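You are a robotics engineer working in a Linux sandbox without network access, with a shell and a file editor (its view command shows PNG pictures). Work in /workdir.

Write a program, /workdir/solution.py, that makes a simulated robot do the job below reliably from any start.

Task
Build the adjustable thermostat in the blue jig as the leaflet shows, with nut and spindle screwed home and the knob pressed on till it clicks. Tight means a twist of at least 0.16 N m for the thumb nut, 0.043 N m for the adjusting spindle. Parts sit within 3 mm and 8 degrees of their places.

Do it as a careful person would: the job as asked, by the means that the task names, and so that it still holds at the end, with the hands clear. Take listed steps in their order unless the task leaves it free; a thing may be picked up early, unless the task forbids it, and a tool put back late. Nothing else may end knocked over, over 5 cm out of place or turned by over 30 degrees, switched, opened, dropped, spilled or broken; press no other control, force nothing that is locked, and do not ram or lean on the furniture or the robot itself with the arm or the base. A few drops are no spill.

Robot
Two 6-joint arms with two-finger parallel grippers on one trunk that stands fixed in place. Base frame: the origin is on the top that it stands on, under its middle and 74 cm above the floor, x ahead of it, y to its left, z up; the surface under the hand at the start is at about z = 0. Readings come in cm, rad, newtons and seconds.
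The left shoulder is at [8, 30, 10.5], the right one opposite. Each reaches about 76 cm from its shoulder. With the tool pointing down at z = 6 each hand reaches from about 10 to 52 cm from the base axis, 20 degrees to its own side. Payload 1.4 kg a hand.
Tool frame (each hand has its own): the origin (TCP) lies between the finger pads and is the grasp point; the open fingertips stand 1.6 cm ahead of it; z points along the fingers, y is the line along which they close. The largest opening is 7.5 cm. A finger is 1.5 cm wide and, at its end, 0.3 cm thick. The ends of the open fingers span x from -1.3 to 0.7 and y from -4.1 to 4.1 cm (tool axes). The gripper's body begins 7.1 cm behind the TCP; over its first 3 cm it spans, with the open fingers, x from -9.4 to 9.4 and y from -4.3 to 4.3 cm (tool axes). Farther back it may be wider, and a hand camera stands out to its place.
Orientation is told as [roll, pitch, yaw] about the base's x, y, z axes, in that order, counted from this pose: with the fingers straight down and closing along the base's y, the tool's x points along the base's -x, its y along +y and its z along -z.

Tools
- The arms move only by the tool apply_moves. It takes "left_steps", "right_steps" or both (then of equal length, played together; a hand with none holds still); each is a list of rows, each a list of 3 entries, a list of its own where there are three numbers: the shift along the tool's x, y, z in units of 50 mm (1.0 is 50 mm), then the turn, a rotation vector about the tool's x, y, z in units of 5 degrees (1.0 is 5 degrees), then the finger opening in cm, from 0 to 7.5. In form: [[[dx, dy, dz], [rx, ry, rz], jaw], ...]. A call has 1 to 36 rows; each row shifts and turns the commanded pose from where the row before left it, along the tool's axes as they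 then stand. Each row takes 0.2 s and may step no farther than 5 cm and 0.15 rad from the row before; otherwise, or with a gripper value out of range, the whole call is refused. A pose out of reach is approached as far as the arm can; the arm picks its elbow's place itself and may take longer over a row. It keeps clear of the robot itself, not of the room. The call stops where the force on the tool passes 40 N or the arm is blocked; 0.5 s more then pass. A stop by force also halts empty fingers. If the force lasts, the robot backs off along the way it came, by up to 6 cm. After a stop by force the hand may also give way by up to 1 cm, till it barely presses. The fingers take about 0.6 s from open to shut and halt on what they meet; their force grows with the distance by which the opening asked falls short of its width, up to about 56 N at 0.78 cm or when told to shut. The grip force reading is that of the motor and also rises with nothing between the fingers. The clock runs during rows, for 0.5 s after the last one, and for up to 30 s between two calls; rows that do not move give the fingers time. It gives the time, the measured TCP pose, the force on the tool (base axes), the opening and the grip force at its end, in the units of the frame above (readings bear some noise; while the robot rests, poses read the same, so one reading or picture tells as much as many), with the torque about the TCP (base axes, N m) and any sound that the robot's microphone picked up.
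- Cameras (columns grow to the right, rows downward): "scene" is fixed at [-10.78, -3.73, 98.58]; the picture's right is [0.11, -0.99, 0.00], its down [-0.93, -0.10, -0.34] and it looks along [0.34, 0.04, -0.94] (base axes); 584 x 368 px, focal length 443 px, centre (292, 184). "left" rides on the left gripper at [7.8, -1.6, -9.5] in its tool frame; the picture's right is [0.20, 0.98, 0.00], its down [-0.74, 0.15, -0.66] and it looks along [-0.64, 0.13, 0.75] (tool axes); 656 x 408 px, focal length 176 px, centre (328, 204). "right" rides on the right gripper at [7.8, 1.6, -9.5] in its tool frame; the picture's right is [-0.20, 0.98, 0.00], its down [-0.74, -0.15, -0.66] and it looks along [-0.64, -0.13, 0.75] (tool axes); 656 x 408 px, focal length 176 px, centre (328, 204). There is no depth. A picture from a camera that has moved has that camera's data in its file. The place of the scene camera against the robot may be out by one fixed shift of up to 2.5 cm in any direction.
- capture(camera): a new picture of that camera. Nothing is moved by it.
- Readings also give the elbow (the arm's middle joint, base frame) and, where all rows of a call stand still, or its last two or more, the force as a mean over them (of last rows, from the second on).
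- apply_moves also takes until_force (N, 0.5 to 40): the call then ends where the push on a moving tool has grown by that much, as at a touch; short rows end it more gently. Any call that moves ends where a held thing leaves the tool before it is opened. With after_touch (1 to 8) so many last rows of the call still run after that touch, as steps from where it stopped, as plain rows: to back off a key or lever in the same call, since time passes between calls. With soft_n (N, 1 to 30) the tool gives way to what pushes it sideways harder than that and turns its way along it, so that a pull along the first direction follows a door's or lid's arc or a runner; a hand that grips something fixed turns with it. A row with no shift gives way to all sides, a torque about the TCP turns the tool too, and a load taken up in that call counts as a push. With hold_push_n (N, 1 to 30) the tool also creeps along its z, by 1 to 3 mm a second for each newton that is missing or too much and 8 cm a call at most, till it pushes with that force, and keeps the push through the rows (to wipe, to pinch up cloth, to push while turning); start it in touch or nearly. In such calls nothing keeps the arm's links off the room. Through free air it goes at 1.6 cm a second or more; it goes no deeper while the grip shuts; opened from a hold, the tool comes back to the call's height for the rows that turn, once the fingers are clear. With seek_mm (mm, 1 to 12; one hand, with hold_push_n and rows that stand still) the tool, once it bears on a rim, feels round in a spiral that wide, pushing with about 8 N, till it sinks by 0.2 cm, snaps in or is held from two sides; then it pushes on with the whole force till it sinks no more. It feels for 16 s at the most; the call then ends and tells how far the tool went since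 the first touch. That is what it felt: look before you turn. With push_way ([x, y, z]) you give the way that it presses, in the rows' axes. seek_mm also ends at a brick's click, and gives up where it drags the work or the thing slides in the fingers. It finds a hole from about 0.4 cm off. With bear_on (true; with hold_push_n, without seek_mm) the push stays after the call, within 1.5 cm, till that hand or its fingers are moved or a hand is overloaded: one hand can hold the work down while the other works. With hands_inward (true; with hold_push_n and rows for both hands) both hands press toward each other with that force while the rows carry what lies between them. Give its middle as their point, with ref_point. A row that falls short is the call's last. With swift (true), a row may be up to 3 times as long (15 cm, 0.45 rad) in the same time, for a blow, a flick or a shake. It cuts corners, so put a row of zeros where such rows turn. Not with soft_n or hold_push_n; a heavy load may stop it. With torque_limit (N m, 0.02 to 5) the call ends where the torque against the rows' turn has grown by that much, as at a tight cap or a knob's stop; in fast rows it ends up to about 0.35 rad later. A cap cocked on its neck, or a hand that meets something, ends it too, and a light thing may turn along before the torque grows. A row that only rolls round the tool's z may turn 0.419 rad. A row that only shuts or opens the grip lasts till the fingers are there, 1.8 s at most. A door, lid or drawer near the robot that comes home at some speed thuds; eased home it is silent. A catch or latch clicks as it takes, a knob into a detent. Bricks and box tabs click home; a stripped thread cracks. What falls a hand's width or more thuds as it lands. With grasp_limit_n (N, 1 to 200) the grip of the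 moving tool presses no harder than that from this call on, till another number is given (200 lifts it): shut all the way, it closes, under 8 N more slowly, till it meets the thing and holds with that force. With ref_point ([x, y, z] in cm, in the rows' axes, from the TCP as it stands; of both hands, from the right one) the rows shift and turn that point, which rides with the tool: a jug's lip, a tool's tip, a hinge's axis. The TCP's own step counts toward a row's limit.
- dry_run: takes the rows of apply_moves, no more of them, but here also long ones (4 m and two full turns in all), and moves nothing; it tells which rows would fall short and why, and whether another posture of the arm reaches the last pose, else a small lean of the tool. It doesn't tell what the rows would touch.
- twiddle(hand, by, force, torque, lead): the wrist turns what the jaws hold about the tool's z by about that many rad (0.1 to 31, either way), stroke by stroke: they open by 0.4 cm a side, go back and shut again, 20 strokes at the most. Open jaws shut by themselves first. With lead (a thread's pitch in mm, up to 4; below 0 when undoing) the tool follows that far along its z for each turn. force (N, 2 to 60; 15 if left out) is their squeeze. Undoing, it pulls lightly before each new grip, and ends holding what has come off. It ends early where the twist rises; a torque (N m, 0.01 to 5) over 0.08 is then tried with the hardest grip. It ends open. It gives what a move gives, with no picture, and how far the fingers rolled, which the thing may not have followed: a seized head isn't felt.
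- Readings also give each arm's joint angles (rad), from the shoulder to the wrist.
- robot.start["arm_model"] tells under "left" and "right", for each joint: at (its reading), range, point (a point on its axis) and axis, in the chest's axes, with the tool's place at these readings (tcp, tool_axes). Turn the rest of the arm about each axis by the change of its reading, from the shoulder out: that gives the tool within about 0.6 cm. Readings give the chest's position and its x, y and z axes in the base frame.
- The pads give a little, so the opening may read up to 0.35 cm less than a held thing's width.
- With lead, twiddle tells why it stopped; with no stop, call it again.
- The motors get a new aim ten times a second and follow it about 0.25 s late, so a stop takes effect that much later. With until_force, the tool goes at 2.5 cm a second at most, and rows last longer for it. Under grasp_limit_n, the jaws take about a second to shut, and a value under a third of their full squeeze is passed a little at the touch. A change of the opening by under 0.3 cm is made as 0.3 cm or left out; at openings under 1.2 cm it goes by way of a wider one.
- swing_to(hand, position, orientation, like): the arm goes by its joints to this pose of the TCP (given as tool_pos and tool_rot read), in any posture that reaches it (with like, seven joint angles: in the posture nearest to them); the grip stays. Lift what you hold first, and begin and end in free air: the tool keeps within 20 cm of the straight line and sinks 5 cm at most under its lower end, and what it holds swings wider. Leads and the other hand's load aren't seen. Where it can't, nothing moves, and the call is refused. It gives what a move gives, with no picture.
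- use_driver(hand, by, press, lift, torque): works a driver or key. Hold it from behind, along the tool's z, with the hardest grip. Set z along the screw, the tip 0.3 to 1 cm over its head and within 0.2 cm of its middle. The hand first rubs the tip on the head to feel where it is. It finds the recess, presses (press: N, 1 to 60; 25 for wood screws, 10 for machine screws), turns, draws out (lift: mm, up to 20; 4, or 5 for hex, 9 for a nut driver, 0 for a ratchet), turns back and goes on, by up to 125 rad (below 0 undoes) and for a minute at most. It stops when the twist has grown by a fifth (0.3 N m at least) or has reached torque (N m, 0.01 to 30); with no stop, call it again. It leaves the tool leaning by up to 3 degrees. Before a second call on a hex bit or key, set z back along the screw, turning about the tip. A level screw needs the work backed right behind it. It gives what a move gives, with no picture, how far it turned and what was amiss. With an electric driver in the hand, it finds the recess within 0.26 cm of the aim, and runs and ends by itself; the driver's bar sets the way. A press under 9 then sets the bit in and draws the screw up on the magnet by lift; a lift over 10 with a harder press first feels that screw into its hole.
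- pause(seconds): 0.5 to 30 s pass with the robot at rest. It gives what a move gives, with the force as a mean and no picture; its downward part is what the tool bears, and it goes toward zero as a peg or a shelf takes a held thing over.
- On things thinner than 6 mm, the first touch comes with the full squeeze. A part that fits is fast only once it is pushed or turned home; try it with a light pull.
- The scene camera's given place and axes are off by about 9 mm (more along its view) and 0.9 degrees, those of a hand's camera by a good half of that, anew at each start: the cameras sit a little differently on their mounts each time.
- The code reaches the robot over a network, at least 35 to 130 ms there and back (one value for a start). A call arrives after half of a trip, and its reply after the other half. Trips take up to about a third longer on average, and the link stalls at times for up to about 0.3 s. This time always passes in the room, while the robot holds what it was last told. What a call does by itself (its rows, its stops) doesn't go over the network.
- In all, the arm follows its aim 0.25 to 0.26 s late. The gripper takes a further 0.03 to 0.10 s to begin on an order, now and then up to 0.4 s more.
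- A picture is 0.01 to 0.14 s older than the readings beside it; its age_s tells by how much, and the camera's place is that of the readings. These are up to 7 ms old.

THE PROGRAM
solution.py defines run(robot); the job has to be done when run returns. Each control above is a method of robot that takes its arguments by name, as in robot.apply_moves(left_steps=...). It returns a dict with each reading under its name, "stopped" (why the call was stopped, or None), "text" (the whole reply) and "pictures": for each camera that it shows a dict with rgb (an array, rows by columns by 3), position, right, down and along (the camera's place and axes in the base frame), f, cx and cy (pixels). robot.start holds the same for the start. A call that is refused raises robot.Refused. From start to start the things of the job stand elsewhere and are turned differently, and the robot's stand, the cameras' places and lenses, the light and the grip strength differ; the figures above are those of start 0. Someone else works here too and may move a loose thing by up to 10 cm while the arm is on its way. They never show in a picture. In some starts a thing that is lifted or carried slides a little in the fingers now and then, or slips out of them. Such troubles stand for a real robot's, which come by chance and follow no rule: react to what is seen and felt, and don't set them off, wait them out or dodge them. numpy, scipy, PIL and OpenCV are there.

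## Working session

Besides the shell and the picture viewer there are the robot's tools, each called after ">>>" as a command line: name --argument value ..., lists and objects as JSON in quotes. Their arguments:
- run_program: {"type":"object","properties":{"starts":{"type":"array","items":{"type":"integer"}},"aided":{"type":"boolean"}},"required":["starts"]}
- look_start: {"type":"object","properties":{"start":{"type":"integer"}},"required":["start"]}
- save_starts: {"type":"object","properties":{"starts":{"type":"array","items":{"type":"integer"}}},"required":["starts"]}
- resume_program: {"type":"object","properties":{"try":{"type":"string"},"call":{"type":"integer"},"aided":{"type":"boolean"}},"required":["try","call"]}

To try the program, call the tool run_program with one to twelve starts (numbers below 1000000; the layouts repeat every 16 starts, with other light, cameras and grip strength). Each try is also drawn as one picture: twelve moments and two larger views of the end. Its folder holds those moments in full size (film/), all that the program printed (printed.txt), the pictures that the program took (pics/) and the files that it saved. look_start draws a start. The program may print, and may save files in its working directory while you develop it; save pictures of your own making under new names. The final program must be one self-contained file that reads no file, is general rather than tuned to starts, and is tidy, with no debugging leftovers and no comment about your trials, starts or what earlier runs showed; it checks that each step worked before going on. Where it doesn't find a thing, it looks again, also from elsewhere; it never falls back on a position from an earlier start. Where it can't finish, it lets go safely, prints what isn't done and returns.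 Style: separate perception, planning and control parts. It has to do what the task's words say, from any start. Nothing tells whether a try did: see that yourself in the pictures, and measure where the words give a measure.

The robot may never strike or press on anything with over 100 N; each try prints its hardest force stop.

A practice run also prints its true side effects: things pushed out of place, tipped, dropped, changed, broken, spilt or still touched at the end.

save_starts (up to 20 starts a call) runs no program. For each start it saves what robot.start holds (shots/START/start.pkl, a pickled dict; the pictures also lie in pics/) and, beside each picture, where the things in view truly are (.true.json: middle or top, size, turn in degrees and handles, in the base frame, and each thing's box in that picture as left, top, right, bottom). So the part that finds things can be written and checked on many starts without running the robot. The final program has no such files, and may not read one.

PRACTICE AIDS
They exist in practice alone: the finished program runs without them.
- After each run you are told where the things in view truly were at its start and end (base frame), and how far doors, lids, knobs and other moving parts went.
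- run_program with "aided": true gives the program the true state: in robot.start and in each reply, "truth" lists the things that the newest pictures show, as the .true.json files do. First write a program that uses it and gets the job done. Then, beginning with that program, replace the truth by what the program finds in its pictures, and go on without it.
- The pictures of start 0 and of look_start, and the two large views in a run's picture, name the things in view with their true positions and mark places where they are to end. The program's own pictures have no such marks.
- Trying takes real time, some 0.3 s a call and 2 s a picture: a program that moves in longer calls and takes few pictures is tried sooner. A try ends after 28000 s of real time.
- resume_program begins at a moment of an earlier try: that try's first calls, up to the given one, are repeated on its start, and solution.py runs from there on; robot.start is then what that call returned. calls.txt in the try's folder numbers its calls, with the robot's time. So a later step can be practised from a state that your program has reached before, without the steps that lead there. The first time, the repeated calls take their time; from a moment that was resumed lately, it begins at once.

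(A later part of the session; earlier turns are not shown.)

View /workdir/runs/002_start1/pics/000_scene.png

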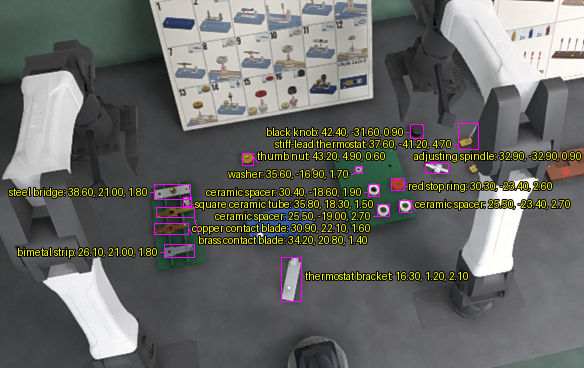

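```bash
cd /workdir; mkdir -p v; python3 -c "
import pickle,cv2,numpy as np
ims=[]
for s in range(16):
    d=pickle.load(open(f'shots/{s}/start.pkl','rb'))
    ims.append(d['pictures']['scene']['rgb'][:,:,::-1])
    print(s,ims[-1].shape,d['pictures']['scene']['position'],d['pictures']['scene']['f'],d['pictures']['left']['f'],d['pictures']['left']['rgb'].shape, d['left_tool_pos'])
for k in range(4):
    m=np.vstack([np.hstack(ims[4*k+2*i:4*k+2*i+2]) for i in range(2)])
    cv2.imwrite(f'v/scenes{k}.png',cv2.resize(m,None,fx=1.6,fy=1.6,interpolation=cv2.INTER_CUBIC))
"; python3 -c "
import json,glob
for s in range(16):
    seen={}
    for c in ['scene','left','right']:
        for t in json.load(open(f'/workdir/shots/{s}/pics/000_{c}.true.json'))['things']:
            seen[(t['name'],tuple(t['centre']))]=t
    print('---',s)
    for k,t in sorted(seen.items()): print('  ',t['name'],t['centre'],t['size'],t['yaw'],t['tilt'],t['foot_top_z'], {a:b for a,b in t.items() if a not in ('name','centre','size','yaw','tilt','foot_top_z','box')} or '')
"
```

```text
0 (368, 584, 3) [-10.78  -3.73  98.58] 443.2 176.2 (408, 656, 3) [39.77, 29.46, 11.48]
1 (368, 584, 3) [-6.71  6.08 95.09] 505.5 176.2 (408, 656, 3) [39.74, 29.47, 11.48]
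2 (368, 584, 3) [-23.42 -43.99  77.23] 505.5 176.2 (408, 656, 3) [39.79, 29.46, 11.52]
3 (368, 584, 3) [  1.7  -11.05  98.68] 447.0 176.2 (408, 656, 3) [38.73, 21.97, 13.62]
4 (368, 584, 3) [-16.46  -3.84  94.64] 477.1 176.2 (408, 656, 3) [39.77, 29.4, 11.47]
5 (368, 584, 3) [11.86 -0.19 91.62] 432.1 176.2 (408, 656, 3) [39.8, 29.45, 11.63]
6 (368, 584, 3) [ 5.09 -2.55 95.52] 399.1 176.2 (408, 656, 3) [39.79, 29.45, 11.43]
7 (368, 584, 3) [-4.64 -5.76 95.97] 505.5 176.2 (408, 656, 3) [39.72, 29.43, 11.94]
8 (368, 584, 3) [ 6.83 -5.01 94.92] 379.6 176.2 (408, 656, 3) [39.78, 29.4, 12.45]
9 (368, 584, 3) [-21.92 -40.17  88.93] 505.5 176.2 (408, 656, 3) [39.76, 29.44, 11.48]
10 (368, 584, 3) [ 2.78 17.83 91.45] 456.2 176.2 (408, 656, 3) [39.76, 29.46, 11.43]
11 (368, 584, 3) [ -3.09 -66.94  38.24] 485.6 176.2 (408, 656, 3) [39.73, 29.4, 11.49]
12 (368, 584, 3) [-0.78 -9.04 95.29] 415.6 176.2 (408, 656, 3) [39.7, 29.41, 11.46]
13 (368, 584, 3) [-3.54  9.71 95.35] 505.5 176.2 (408, 656, 3) [39.76, 29.42, 11.44]
14 (368, 584, 3) [ 0.54  6.45 93.11] 424.3 176.2 (408, 656, 3) [39.73, 29.41, 10.95]
15 (368, 584, 3) [-3.16 17.1  98.67] 505.5 176.2 (408, 656, 3) [39.61, 29.44, 11.66]
--- 0
   adjusting spindle [37.9, 6.4, 0.9] [1.8, 1.8, 4.7] 70.0 90 [0.0, 1.8] 
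   bimetal strip [25.4, 30.6, 1.8] [5.5, 1.8, 0.7] -95.0 0 [1.4, 2.1] 
   black knob [15.3, -11.0, 0.9] [2.6, 2.6, 1.7] -88.0 0 [0.0, 1.7] 
   brass contact blade [35.0, 31.1, 1.4] [7.4, 1.8, 0.4] -91.0 0 [1.1, 1.6] 
   ceramic push pin [41.7, 2.5, 0.7] [0.4, 0.4, 1.3] 40.0 0 [0.0, 1.3] 
   ceramic spacer [25.5, -13.4, 2.7] [2.2, 2.2, 0.6] -90.0 0 [2.4, 3.0] 
   ceramic spacer [25.5, -8.9, 2.7] [2.2, 2.2, 0.6] -93.0 0 [2.4, 3.0] 
   ceramic spacer [31.2, -9.3, 1.9] [2.2, 2.2, 0.6] -90.0 0 [1.6, 2.2] 
   copper contact blade [30.6, 30.4, 1.6] [6.5, 1.8, 0.4] -86.0 0 [1.4, 1.8] 
   red stop ring [30.3, -13.4, 2.6] [2.4, 2.4, 0.4] -90.0 0 [2.4, 2.8] 
   steel bridge [39.8, 31.7, 1.8] [7.0, 1.8, 0.7] -88.0 0 [1.4, 2.1] 
   stiff-lead thermostat [37.6, -37.3, 4.7] [3.0, 1.8, 9.4] -103.0 0 [0.0, 9.4] 
   stiff-lead thermostat [37.6, -31.2, 4.7] [3.0, 1.8, 9.4] -84.0 0 [0.0, 9.4] 
   thermostat bracket [39.5, 21.9, 2.1] [7.4, 2.2, 4.2] 18.0 0 [0.0, 4.2] 
   thumb nut [30.7, 19.0, 0.6] [2.4, 2.4, 1.2] -135.0 0 [0.0, 1.2] 
   washer [34.1, -5.9, 1.7] [1.4, 1.4, 0.2] -85.0 0 [1.6, 1.8] 
--- 1
   adjusting spindle [32.9, -32.9, 0.9] [1.8, 1.8, 4.7] 58.0 90 [0.0, 1.8] 
   bimetal strip [26.1, 21.0, 1.8] [5.5, 1.8, 0.7] -90.0 0 [1.4, 2.1] 
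   black knob [42.4, -31.6, 0.9] [2.6, 2.6, 1.7] 43.0 0 [0.0, 1.7] 
   brass contact blade [34.2, 20.8, 1.4] [7.4, 1.8, 0.4] -90.0 0 [1.1, 1.6] 
   ceramic push pin [37.7, -7.9, 0.7] [0.4, 0.4, 1.3] 139.0 0 [0.0, 1.3] 
   ceramic spacer [25.5, -23.4, 2.7] [2.2, 2.2, 0.6] -90.0 0 [2.4, 3.0] 
   ceramic spacer [25.5, -19.0, 2.7] [2.2, 2.2, 0.6] -90.0 0 [2.4, 3.0] 
   ceramic spacer [30.4, -18.6, 1.9] [2.2, 2.2, 0.6] -62.0 0 [1.6, 2.2] 
   copper contact blade [30.9, 22.1, 1.6] [6.5, 1.8, 0.4] -90.0 0 [1.4, 1.8] 
   red stop ring [30.3, -23.4, 2.6] [2.4, 2.4, 0.4] -90.0 0 [2.4, 2.8] 
   square ceramic tube [35.8, 18.3, 1.5] [0.9, 0.9, 2.1] 12.0 0 [0.5, 2.6] 
   steel bridge [38.6, 21.0, 1.8] [7.0, 1.8, 0.7] -90.0 0 [1.4, 2.1] 
   stiff-lead thermostat [37.6, -41.2, 4.7] [3.0, 1.8, 9.4] -84.0 0 [0.0, 9.4] 
   thermostat bracket [16.3, 1.2, 2.1] [7.4, 2.2, 4.2] -23.0 0 [0.0, 4.2] 
   thumb nut [43.2, 4.9, 0.6] [2.4, 2.4, 1.2] 73.0 0 [0.0, 1.2] 
   washer [35.6, -16.9, 1.7] [1.4, 1.4, 0.2] -106.0 0 [1.6, 1.8] 
--- 2
   adjusting spindle [37.2, -16.3, 0.9] [1.8, 1.8, 4.7] 143.0 90 [0.0, 1.8] 
   bimetal strip [20.4, 25.8, 1.8] [5.5, 1.8, 0.7] -90.0 0 [1.4, 2.1] 
   black knob [31.4, 4.2, 0.9] [2.6, 2.6, 1.7] -24.0 0 [0.0, 1.7] 
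   brass contact blade [30.4, 25.8, 1.4] [7.4, 1.8, 0.4] -93.0 0 [1.1, 1.6] 
   ceramic push pin [37.1, 17.5, 0.7] [0.4, 0.4, 1.3] -155.0 0 [0.0, 1.3] 
   ceramic spacer [20.5, -14.0, 2.7] [2.2, 2.2, 0.6] -90.0 0 [2.4, 3.0] 
   ceramic spacer [20.5, -9.6, 2.7] [2.2, 2.2, 0.6] -90.0 0 [2.4, 3.0] 
   ceramic spacer [28.2, -14.1, 1.9] [2.2, 2.2, 0.6] -73.0 0 [1.6, 2.2] 
   copper contact blade [25.0, 25.7, 1.6] [6.5, 1.8, 0.4] -85.0 0 [1.4, 1.8] 
   red stop ring [25.3, -18.4, 2.6] [2.4, 2.4, 0.4] -90.0 0 [2.4, 2.8] 
   square ceramic tube [23.5, 16.0, 1.0] [0.9, 0.9, 2.1] -2.0 0 [0.0, 2.1] 
   steel bridge [34.5, 25.4, 1.8] [7.0, 1.8, 0.7] -92.0 0 [1.4, 2.1] 
   stiff-lead thermostat [32.6, -42.3, 4.7] [3.0, 1.8, 9.4] -103.0 0 [0.0, 9.4] 
   stiff-lead thermostat [32.6, -36.2, 4.7] [3.0, 1.8, 9.4] -84.0 0 [0.0, 9.4] 
   thermostat bracket [12.1, 0.4, 2.1] [7.4, 2.2, 4.2] 0.0 0 [0.0, 4.2] 
   washer [24.2, -10.8, 1.7] [1.4, 1.4, 0.2] -98.0 0 [1.6, 1.8] 
--- 3
   adjusting spindle [32.3, 15.4, 0.9] [1.8, 1.8, 4.7] 85.0 90 [0.0, 1.8] 
   bimetal strip [20.9, 25.6, 1.8] [5.5, 1.8, 0.7] -88.0 0 [1.4, 2.1] 
   black knob [9.4, 13.3, 0.9] [2.6, 2.6, 1.7] 143.0 0 [0.0, 1.7] 
   brass contact blade [28.2, 26.5, 1.4] [7.4, 1.8, 0.4] -90.0 0 [1.1, 1.6] 
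   ceramic spacer [20.5, -18.4, 2.7] [2.2, 2.2, 0.6] -90.0 0 [2.4, 3.0] 
   ceramic spacer [20.5, -9.6, 2.7] [2.2, 2.2, 0.6] -90.0 0 [2.4, 3.0] 
   ceramic spacer [27.2, -14.2, 1.9] [2.2, 2.2, 0.6] -75.0 0 [1.6, 2.2] 
   copper contact blade [24.6, 26.8, 1.6] [6.5, 1.8, 0.4] -86.0 0 [1.4, 1.8] 
   red stop ring [25.3, -18.4, 2.6] [2.4, 2.4, 0.4] -90.0 0 [2.4, 2.8] 
   steel bridge [34.3, 25.9, 1.8] [7.0, 1.8, 0.7] -85.0 0 [1.4, 2.1] 
   stiff-lead thermostat [26.4, -36.1, 4.7] [3.0, 1.8, 9.4] -77.0 0 [0.0, 9.4] 
   stiff-lead thermostat [32.6, -42.3, 4.7] [3.0, 1.8, 9.4] -103.0 0 [0.0, 9.4] 
   stiff-lead thermostat [32.6, -36.2, 4.7] [3.0, 1.8, 9.4] -84.0 0 [0.0, 9.4] 
   thermostat bracket [41.6, -24.5, 2.1] [7.4, 2.2, 4.2] -58.0 0 [0.0, 4.2] 
   thumb nut [14.4, -24.2, 0.6] [2.4, 2.4, 1.2] 17.0 0 [0.0, 1.2] 
   washer [25.3, -9.6, 2.5] [1.4, 1.4, 0.2] -90.0 0 [2.4, 2.6] 
--- 4
   adjusting spindle [32.0, 17.4, 0.9] [1.8, 1.8, 4.7] 108.0 90 [0.0, 1.8] 
   bimetal strip [20.4, 30.8, 1.8] [5.5, 1.8, 0.7] -90.0 0 [1.4, 2.1] 
   black knob [39.0, -20.9, 0.9] [2.6, 2.6, 1.7] -50.0 0 [0.0, 1.7] 
   brass contact blade [29.2, 30.7, 1.4] [7.4, 1.8, 0.4] -99.0 0 [1.1, 1.6] 
   ceramic spacer [20.5, -13.4, 2.7] [2.2, 2.2, 0.6] -90.0 0 [2.4, 3.0] 
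   ceramic spacer [20.5, -4.6, 2.7] [2.2, 2.2, 0.6] -90.0 0 [2.4, 3.0] 
   ceramic spacer [27.5, -8.2, 1.9] [2.2, 2.2, 0.6] -105.0 0 [1.6, 2.2] 
   copper contact blade [24.5, 30.1, 1.6] [6.5, 1.8, 0.4] -90.0 0 [1.4, 1.8] 
   red stop ring [25.3, -13.4, 2.6] [2.4, 2.4, 0.4] -90.0 0 [2.4, 2.8] 
   square ceramic tube [28.0, -19.0, 1.0] [0.9, 0.9, 2.1] 158.0 0 [0.0, 2.1] 
   steel bridge [34.5, 31.4, 1.8] [7.0, 1.8, 0.7] -81.0 0 [1.4, 2.1] 
   stiff-lead thermostat [32.6, -37.3, 4.7] [3.0, 1.8, 9.4] -103.0 0 [0.0, 9.4] 
   stiff-lead thermostat [32.6, -31.2, 4.7] [3.0, 1.8, 9.4] -84.0 0 [0.0, 9.4] 
   thermostat bracket [9.9, 12.4, 2.1] [7.4, 2.2, 4.2] 90.0 0 [0.0, 4.2] 
   thumb nut [31.0, 4.5, 0.6] [2.4, 2.4, 1.2] 163.0 0 [0.0, 1.2] 
   washer [25.3, -4.6, 2.5] [1.4, 1.4, 0.2] -90.0 0 [2.4, 2.6] 
--- 5
   adjusting spindle [39.3, 9.8, 0.9] [1.8, 1.8, 4.7] -35.0 90 [0.0, 1.8] 
   bimetal strip [25.2, 20.7, 1.8] [5.5, 1.8, 0.7] -91.0 0 [1.4, 2.1] 
   black knob [34.6, -4.3, 0.9] [2.6, 2.6, 1.7] 62.0 0 [0.0, 1.7] 
   brass contact blade [34.4, 20.9, 1.4] [7.4, 1.8, 0.4] -92.0 0 [1.1, 1.6] 
   ceramic spacer [25.5, -14.6, 2.7] [2.2, 2.2, 0.6] -90.0 0 [2.4, 3.0] 
   ceramic spacer [27.8, -18.7, 1.9] [2.2, 2.2, 0.6] -96.0 0 [1.6, 2.2] 
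   ceramic spacer [34.8, -23.2, 1.9] [2.2, 2.2, 0.6] -52.0 0 [1.6, 2.2] 
   copper contact blade [29.8, 21.0, 1.6] [6.5, 1.8, 0.4] -90.0 0 [1.4, 1.8] 
   red stop ring [30.3, -23.4, 2.6] [2.4, 2.4, 0.4] -90.0 0 [2.4, 2.8] 
   steel bridge [38.5, 21.3, 1.8] [7.0, 1.8, 0.7] -84.0 0 [1.4, 2.1] 
   stiff-lead thermostat [31.4, -41.1, 4.7] [3.0, 1.8, 9.4] -77.0 0 [0.0, 9.4] 
   stiff-lead thermostat [37.6, -47.3, 4.7] [3.0, 1.8, 9.4] -103.0 0 [0.0, 9.4] 
   stiff-lead thermostat [37.6, -41.2, 4.7] [3.0, 1.8, 9.4] -84.0 0 [0.0, 9.4] 
   thermostat bracket [43.5, -3.5, 2.1] [7.4, 2.2, 4.2] -86.0 0 [0.0, 4.2] 
   thumb nut [22.9, 10.3, 0.6] [2.4, 2.4, 1.2] 13.0 0 [0.0, 1.2] 
   washer [33.9, -18.7, 1.7] [1.4, 1.4, 0.2] -76.0 0 [1.6, 1.8] 
--- 6
   adjusting spindle [18.7, 11.2, 0.9] [1.8, 1.8, 4.7] -52.0 90 [0.0, 1.8] 
   bimetal strip [25.4, 20.8, 1.8] [5.5, 1.8, 0.7] -90.0 0 [1.4, 2.1] 
   black knob [33.3, -5.9, 0.9] [2.6, 2.6, 1.7] 63.0 0 [0.0, 1.7] 
   brass contact blade [34.2, 20.8, 1.4] [7.4, 1.8, 0.4] -90.0 0 [1.1, 1.6] 
   ceramic spacer [25.5, -19.0, 2.7] [2.2, 2.2, 0.6] -90.0 0 [2.4, 3.0] 
   ceramic spacer [30.4, -18.5, 1.9] [2.2, 2.2, 0.6] -98.0 0 [1.6, 2.2] 
   ceramic spacer [34.4, -22.9, 1.9] [2.2, 2.2, 0.6] -93.0 0 [1.6, 2.2] 
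   copper contact blade [29.1, 20.5, 1.6] [6.5, 1.8, 0.4] -95.0 0 [1.4, 1.8] 
   red stop ring [30.3, -23.4, 2.6] [2.4, 2.4, 0.4] -90.0 0 [2.4, 2.8] 
   steel bridge [38.9, 21.6, 1.8] [7.0, 1.8, 0.7] -101.0 0 [1.4, 2.1] 
   stiff-lead thermostat [31.4, -41.1, 4.7] [3.0, 1.8, 9.4] -77.0 0 [0.0, 9.4] 
   stiff-lead thermostat [37.6, -47.3, 4.7] [3.0, 1.8, 9.4] -103.0 0 [0.0, 9.4] 
   stiff-lead thermostat [37.6, -41.2, 4.7] [3.0, 1.8, 9.4] -84.0 0 [0.0, 9.4] 
   thermostat bracket [41.9, -8.8, 2.1] [7.4, 2.2, 4.2] -61.0 0 [0.0, 4.2] 
   thumb nut [44.7, -0.7, 0.6] [2.4, 2.4, 1.2] 144.0 0 [0.0, 1.2] 
   washer [33.8, -18.5, 1.7] [1.4, 1.4, 0.2] -90.0 0 [1.6, 1.8] 
--- 7
   adjusting spindle [16.5, -24.5, 0.9] [1.8, 1.8, 4.7] 51.0 90 [0.0, 1.8] 
   bimetal strip [19.5, 20.5, 1.8] [5.5, 1.8, 0.7] -84.0 0 [1.4, 2.1] 
   black knob [19.8, -32.4, 0.9] [2.6, 2.6, 1.7] -50.0 0 [0.0, 1.7] 
   brass contact blade [28.6, 21.5, 1.4] [7.4, 1.8, 0.4] -90.0 0 [1.1, 1.6] 
   ceramic push pin [37.0, 1.1, 0.7] [0.4, 0.4, 1.3] -6.0 0 [0.0, 1.3] 
   ceramic spacer [20.5, -14.6, 2.7] [2.2, 2.2, 0.6] -90.0 0 [2.4, 3.0] 
   ceramic spacer [23.7, -18.7, 1.9] [2.2, 2.2, 0.6] -119.0 0 [1.6, 2.2] 
   ceramic spacer [29.3, -22.0, 1.9] [2.2, 2.2, 0.6] -92.0 0 [1.6, 2.2] 
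   copper contact blade [23.2, 19.8, 1.6] [6.5, 1.8, 0.4] -91.0 0 [1.4, 1.8] 
   red stop ring [25.3, -23.4, 2.6] [2.4, 2.4, 0.4] -90.0 0 [2.4, 2.8] 
   square ceramic tube [33.6, 14.5, 1.0] [0.9, 0.9, 2.1] -137.0 0 [0.0, 2.1] 
   steel bridge [34.2, 22.0, 1.8] [7.0, 1.8, 0.7] -86.0 0 [1.4, 2.1] 
   stiff-lead thermostat [32.6, -41.2, 4.7] [3.0, 1.8, 9.4] -84.0 0 [0.0, 9.4] 
   thermostat bracket [11.8, 5.9, 2.1] [7.4, 2.2, 4.2] -4.0 0 [0.0, 4.2] 
   thumb nut [40.6, -19.8, 0.6] [2.4, 2.4, 1.2] -171.0 0 [0.0, 1.2] 
   washer [30.6, -16.8, 1.7] [1.4, 1.4, 0.2] -107.0 0 [1.6, 1.8] 
--- 8
   adjusting spindle [29.2, 11.3, 0.9] [1.8, 1.8, 4.7] 179.0 90 [0.0, 1.8] 
   bimetal strip [19.3, 25.6, 1.8] [5.5, 1.8, 0.7] -87.0 0 [1.4, 2.1] 
   black knob [35.9, 2.7, 0.9] [2.6, 2.6, 1.7] 101.0 0 [0.0, 1.7] 
   brass contact blade [29.2, 25.8, 1.4] [7.4, 1.8, 0.4] -90.0 0 [1.1, 1.6] 
   ceramic spacer [20.5, -18.4, 2.7] [2.2, 2.2, 0.6] -90.0 0 [2.4, 3.0] 
   ceramic spacer [20.5, -14.0, 2.7] [2.2, 2.2, 0.6] -90.0 0 [2.4, 3.0] 
   ceramic spacer [25.8, -14.2, 1.9] [2.2, 2.2, 0.6] -109.0 0 [1.6, 2.2] 
   copper contact blade [24.5, 25.5, 1.6] [6.5, 1.8, 0.4] -92.0 0 [1.4, 1.8] 
   red stop ring [25.3, -18.4, 2.6] [2.4, 2.4, 0.4] -90.0 0 [2.4, 2.8] 
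   steel bridge [34.0, 25.2, 1.8] [7.0, 1.8, 0.7] -94.0 0 [1.4, 2.1] 
   stiff-lead thermostat [26.4, -42.4, 4.7] [3.0, 1.8, 9.4] -97.0 0 [0.0, 9.4] 
   stiff-lead thermostat [26.4, -36.1, 4.7] [3.0, 1.8, 9.4] -77.0 0 [0.0, 9.4] 
   stiff-lead thermostat [32.6, -42.3, 4.7] [3.0, 1.8, 9.4] -103.0 0 [0.0, 9.4] 
   stiff-lead thermostat [32.6, -36.2, 4.7] [3.0, 1.8, 9.4] -84.0 0 [0.0, 9.4] 
   thermostat bracket [37.3, -7.5, 2.1] [7.4, 2.2, 4.2] 107.0 0 [0.0, 4.2] 
   thumb nut [11.4, 14.1, 0.6] [2.4, 2.4, 1.2] -165.0 0 [0.0, 1.2] 
--- 9
   adjusting spindle [37.0, 6.5, 0.9] [1.8, 1.8, 4.7] -153.0 90 [0.0, 1.8] 
   bimetal strip [19.4, 35.8, 1.8] [5.5, 1.8, 0.7] -83.0 0 [1.4, 2.1] 
   black knob [9.3, 0.3, 0.9] [2.6, 2.6, 1.7] -96.0 0 [0.0, 1.7] 
   brass contact blade [28.8, 36.0, 1.4] [7.4, 1.8, 0.4] -88.0 0 [1.1, 1.6] 
   ceramic spacer [20.5, 0.4, 2.7] [2.2, 2.2, 0.6] -90.0 0 [2.4, 3.0] 
   ceramic spacer [20.6, -8.5, 2.7] [2.2, 2.2, 0.6] -95.0 0 [2.4, 3.0] 
   ceramic spacer [22.9, -3.6, 1.9] [2.2, 2.2, 0.6] -97.0 0 [1.6, 2.2] 
   copper contact blade [25.2, 34.9, 1.6] [6.5, 1.8, 0.4] -93.0 0 [1.4, 1.8] 
   red stop ring [25.3, -8.4, 2.6] [2.4, 2.4, 0.4] -90.0 0 [2.4, 2.8] 
   square ceramic tube [38.7, -11.7, 1.0] [0.9, 0.9, 2.1] -129.0 0 [0.0, 2.1] 
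   steel bridge [34.5, 36.5, 1.8] [7.0, 1.8, 0.7] -84.0 0 [1.4, 2.1] 
   stiff-lead thermostat [32.6, -32.3, 4.7] [3.0, 1.8, 9.4] -103.0 0 [0.0, 9.4] 
   thermostat bracket [1.9, 10.0, 2.1] [7.4, 2.2, 4.2] 148.0 0 [0.0, 4.2] 
   thermostat leaflet [52.1, 24.6, 13.3] [42.0, 19.3, 26.5] -88.0 0 [0.0, 26.5] 
   thumb nut [31.2, -18.3, 0.6] [2.4, 2.4, 1.2] 124.0 0 [0.0, 1.2] 
   washer [26.6, -2.9, 1.7] [1.4, 1.4, 0.2] -87.0 0 [1.6, 1.8] 
--- 10
   adjusting spindle [46.5, 5.2, 0.9] [1.8, 1.8, 4.7] -80.0 90 [0.0, 1.8] 
   bimetal strip [25.4, 20.8, 1.8] [5.5, 1.8, 0.7] -90.0 0 [1.4, 2.1] 
   black knob [36.0, -7.5, 0.9] [2.6, 2.6, 1.7] 116.0 0 [0.0, 1.7] 
   brass contact blade [33.5, 21.1, 1.4] [7.4, 1.8, 0.4] -94.0 0 [1.1, 1.6] 
   ceramic spacer [25.5, -19.0, 2.7] [2.2, 2.2, 0.6] -89.0 0 [2.4, 3.0] 
   ceramic spacer [25.5, -14.6, 2.7] [2.2, 2.2, 0.6] -90.0 0 [2.4, 3.0] 
   ceramic spacer [35.0, -19.3, 1.9] [2.2, 2.2, 0.6] -84.0 0 [1.6, 2.2] 
   copper contact blade [28.8, 20.9, 1.6] [6.5, 1.8, 0.4] -91.0 0 [1.4, 1.8] 
   red stop ring [30.3, -23.4, 2.6] [2.4, 2.4, 0.4] -90.0 0 [2.4, 2.8] 
   square ceramic tube [45.7, -11.3, 1.0] [0.9, 0.9, 2.1] 134.0 0 [0.0, 2.1] 
   steel bridge [38.3, 21.5, 1.8] [7.0, 1.8, 0.7] -99.0 0 [1.4, 2.1] 
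   stiff-lead thermostat [31.4, -41.1, 4.7] [3.0, 1.8, 9.4] -77.0 0 [0.0, 9.4] 
   stiff-lead thermostat [37.6, -41.2, 4.7] [3.0, 1.8, 9.4] -84.0 0 [0.0, 9.4] 
   thermostat bracket [19.0, -8.1, 2.1] [7.4, 2.2, 4.2] 37.0 0 [0.0, 4.2] 
   thumb nut [35.4, 12.8, 0.6] [2.4, 2.4, 1.2] 50.0 0 [0.0, 1.2] 
   washer [31.4, -15.5, 1.7] [1.4, 1.4, 0.2] -96.0 0 [1.6, 1.8] 
--- 11
   adjusting spindle [42.1, 3.2, 0.9] [1.8, 1.8, 4.7] 46.0 90 [0.0, 1.8] 
   bimetal strip [24.2, 15.9, 1.8] [5.5, 1.8, 0.7] -89.0 0 [1.4, 2.1] 
   black knob [34.8, -1.1, 0.9] [2.6, 2.6, 1.7] -49.0 0 [0.0, 1.7] 
   brass contact blade [34.1, 16.2, 1.4] [7.4, 1.8, 0.4] -93.0 0 [1.1, 1.6] 
   ceramic spacer [25.5, -28.4, 2.7] [2.2, 2.2, 0.6] -90.0 0 [2.4, 3.0] 
   ceramic spacer [25.5, -24.0, 2.7] [2.2, 2.2, 0.6] -90.0 0 [2.4, 3.0] 
   ceramic spacer [35.2, -21.9, 1.9] [2.2, 2.2, 0.6] -56.0 0 [1.6, 2.2] 
   red stop ring [30.3, -28.4, 2.6] [2.4, 2.4, 0.4] -90.0 0 [2.4, 2.8] 
   square ceramic tube [30.7, -15.9, 1.0] [0.9, 0.9, 2.1] -103.0 0 [0.0, 2.1] 
   steel bridge [38.6, 16.0, 1.8] [7.0, 1.8, 0.7] -90.0 0 [1.4, 2.1] 
   stiff-lead thermostat [25.2, -46.0, 4.7] [3.0, 1.8, 9.4] -94.0 0 [0.0, 9.4] 
   stiff-lead thermostat [31.4, -46.1, 4.7] [3.0, 1.8, 9.4] -77.0 0 [0.0, 9.4] 
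   stiff-lead thermostat [37.6, -46.2, 4.7] [3.0, 1.8, 9.4] -84.0 0 [0.0, 9.4] 
   thermostat bracket [35.7, -8.3, 2.1] [7.4, 2.2, 4.2] 36.0 0 [0.0, 4.2] 
   thumb nut [41.1, -23.1, 0.6] [2.4, 2.4, 1.2] -102.0 0 [0.0, 1.2] 
   washer [28.9, -21.7, 1.7] [1.4, 1.4, 0.2] -96.0 0 [1.6, 1.8] 
--- 12
   adjusting spindle [13.9, -5.5, 0.9] [1.8, 1.8, 4.7] 155.0 90 [0.0, 1.8] 
   bimetal strip [19.2, 24.1, 1.7] [5.5, 1.8, 0.7] -88.0 18 [0.5, 2.9] 
   black knob [33.5, -25.1, 0.9] [2.6, 2.6, 1.7] -126.0 0 [0.0, 1.7] 
   brass contact blade [29.2, 25.8, 1.4] [7.4, 1.8, 0.4] -90.0 0 [1.1, 1.6] 
   ceramic spacer [20.5, -14.0, 2.7] [2.2, 2.2, 0.6] -90.0 0 [2.4, 3.0] 
   ceramic spacer [24.3, -13.5, 1.9] [2.2, 2.2, 0.6] -86.0 0 [1.6, 2.2] 
   ceramic spacer [31.3, -13.9, 1.9] [2.2, 2.2, 0.6] -63.0 0 [1.6, 2.2] 
   copper contact blade [22.9, 26.5, 1.6] [6.5, 1.8, 0.4] -86.0 0 [1.4, 1.8] 
   red stop ring [25.3, -18.4, 2.6] [2.4, 2.4, 0.4] -90.0 0 [2.4, 2.8] 
   square ceramic tube [40.4, 15.5, 1.0] [0.9, 0.9, 2.1] -71.0 0 [0.0, 2.1] 
   steel bridge [32.9, 26.4, 1.8] [7.0, 1.8, 0.7] -87.0 0 [1.4, 2.1] 
   stiff-lead thermostat [26.4, -36.1, 4.7] [3.0, 1.8, 9.4] -77.0 0 [0.0, 9.4] 
   stiff-lead thermostat [32.6, -42.3, 4.7] [3.0, 1.8, 9.4] -103.0 0 [0.0, 9.4] 
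   stiff-lead thermostat [32.6, -36.2, 4.7] [3.0, 1.8, 9.4] -84.0 0 [0.0, 9.4] 
   thermostat bracket [13.9, 14.2, 2.1] [7.4, 2.2, 4.2] -22.0 0 [0.0, 4.2] 
   thumb nut [35.3, -2.1, 0.6] [2.4, 2.4, 1.2] 121.0 0 [0.0, 1.2] 
--- 13
   adjusting spindle [16.1, 8.4, 0.9] [1.8, 1.8, 4.7] 73.0 90 [0.0, 1.8] 
   bimetal strip [20.4, 25.8, 1.8] [5.5, 1.8, 0.7] -90.0 0 [1.4, 2.1] 
   black knob [9.1, -13.4, 0.9] [2.6, 2.6, 1.7] 29.0 0 [0.0, 1.7] 
   brass contact blade [29.2, 26.5, 1.4] [7.4, 1.8, 0.4] -94.0 0 [1.1, 1.6] 
   ceramic push pin [34.7, 11.5, 0.7] [0.4, 0.4, 1.3] -55.0 0 [0.0, 1.3] 
   ceramic spacer [20.5, -18.4, 2.7] [2.2, 2.2, 0.6] -90.0 0 [2.4, 3.0] 
   ceramic spacer [25.2, -13.1, 1.9] [2.2, 2.2, 0.6] -89.0 0 [1.6, 2.2] 
   ceramic spacer [30.4, -12.6, 1.9] [2.2, 2.2, 0.6] -93.0 0 [1.6, 2.2] 
   copper contact blade [25.5, 26.0, 1.6] [6.5, 1.8, 0.4] -90.0 0 [1.4, 1.8] 
   red stop ring [25.3, -18.4, 2.6] [2.4, 2.4, 0.4] -90.0 0 [2.4, 2.8] 
   square ceramic tube [37.3, -21.4, 1.0] [0.9, 0.9, 2.1] -70.0 0 [0.0, 2.1] 
   steel bridge [33.6, 26.0, 1.8] [7.0, 1.8, 0.7] -90.0 0 [1.4, 2.1] 
   stiff-lead thermostat [32.6, -36.2, 4.7] [3.0, 1.8, 9.4] -84.0 0 [0.0, 9.4] 
   thermostat bracket [10.0, -4.6, 2.1] [7.4, 2.2, 4.2] -2.0 0 [0.0, 4.2] 
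   thumb nut [32.5, -28.0, 0.6] [2.4, 2.4, 1.2] -27.0 0 [0.0, 1.2] 
   washer [25.3, -9.6, 2.5] [1.4, 1.4, 0.2] -90.0 0 [2.4, 2.6] 
--- 14
   adjusting spindle [41.7, -20.1, 0.9] [1.8, 1.8, 4.7] 5.0 90 [-0.2, 2.0] 
   bimetal strip [24.3, 20.3, 1.8] [5.5, 1.8, 0.7] -91.0 0 [1.4, 2.1] 
   black knob [32.4, 3.0, 0.9] [2.6, 2.6, 1.7] -165.0 0 [0.0, 1.7] 
   brass contact blade [33.7, 21.1, 1.4] [7.4, 1.8, 0.4] -93.0 0 [1.1, 1.6] 
   ceramic push pin [27.2, -35.7, 0.7] [0.4, 0.4, 1.3] 1.0 0 [0.0, 1.3] 
   ceramic spacer [25.5, -14.6, 2.7] [2.2, 2.2, 0.6] -90.0 0 [2.4, 3.0] 
   ceramic spacer [31.1, -18.5, 1.9] [2.2, 2.2, 0.6] -89.0 0 [1.6, 2.2] 
   ceramic spacer [35.3, -21.4, 1.9] [2.2, 2.2, 0.6] -100.0 0 [1.6, 2.2] 
   copper contact blade [29.7, 20.6, 1.6] [6.5, 1.8, 0.4] -89.0 0 [1.4, 1.8] 
   red stop ring [30.3, -23.4, 2.6] [2.4, 2.4, 0.4] -90.0 0 [2.4, 2.8] 
   steel bridge [38.0, 21.3, 1.8] [7.0, 1.8, 0.7] -96.0 0 [1.4, 2.1] 
   stiff-lead thermostat [31.4, -41.1, 4.7] [3.0, 1.8, 9.4] -77.0 0 [0.0, 9.4] 
   stiff-lead thermostat [37.6, -41.2, 4.7] [3.0, 1.8, 9.4] -84.0 0 [0.0, 9.4] 
   thermostat bracket [39.3, -5.3, 2.1] [7.4, 2.2, 4.2] 77.0 0 [0.0, 4.2] 
   thumb nut [17.1, -14.2, 0.6] [2.4, 2.4, 1.2] 88.0 0 [0.0, 1.2] 
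   washer [36.1, -15.4, 1.7] [1.4, 1.4, 0.2] -107.0 0 [1.6, 1.8] 
--- 15
   bimetal strip [20.4, 10.8, 1.8] [5.5, 1.8, 0.7] -90.0 0 [1.4, 2.1] 
   black knob [41.5, -14.9, 0.9] [2.6, 2.6, 1.7] -77.0 0 [0.0, 1.7] 
   brass contact blade [30.2, 11.5, 1.4] [7.4, 1.8, 0.4] -89.0 0 [1.1, 1.6] 
   ceramic spacer [20.5, -33.4, 2.7] [2.2, 2.2, 0.6] -90.0 0 [2.4, 3.0] 
   ceramic spacer [25.4, -28.1, 1.9] [2.2, 2.2, 0.6] -96.0 0 [1.6, 2.2] 
   ceramic spacer [31.0, -31.6, 1.9] [2.2, 2.2, 0.6] -122.0 0 [1.6, 2.2] 
   copper contact blade [26.5, 10.2, 1.6] [6.5, 1.8, 0.4] -84.0 0 [1.4, 1.8] 
   red stop ring [25.3, -33.4, 2.6] [2.4, 2.4, 0.4] -90.0 0 [2.4, 2.8] 
   square ceramic tube [28.7, -20.7, 1.0] [0.9, 0.9, 2.1] -144.0 0 [0.0, 2.1] 
   steel bridge [33.6, 11.0, 1.8] [7.0, 1.8, 0.7] -90.0 0 [1.4, 2.1] 
   stiff-lead thermostat [26.4, -51.1, 4.7] [3.0, 1.8, 9.4] -77.0 0 [0.0, 9.4] 
   stiff-lead thermostat [32.6, -57.3, 4.7] [3.0, 1.8, 9.4] -103.0 0 [0.0, 9.4] 
   stiff-lead thermostat [32.6, -51.2, 4.7] [3.0, 1.8, 9.4] -84.0 0 [0.0, 9.4] 
   thermostat bracket [9.0, -14.8, 2.1] [7.4, 2.2, 4.2] -143.0 0 [0.0, 4.2] 
   thermostat leaflet [55.5, -9.4, 13.3] [42.0, 19.3, 26.5] -87.0 0 [0.0, 26.5] 
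   thumb nut [26.2, -42.2, 0.6] [2.4, 2.4, 1.2] -170.0 0 [0.0, 1.2] 
```

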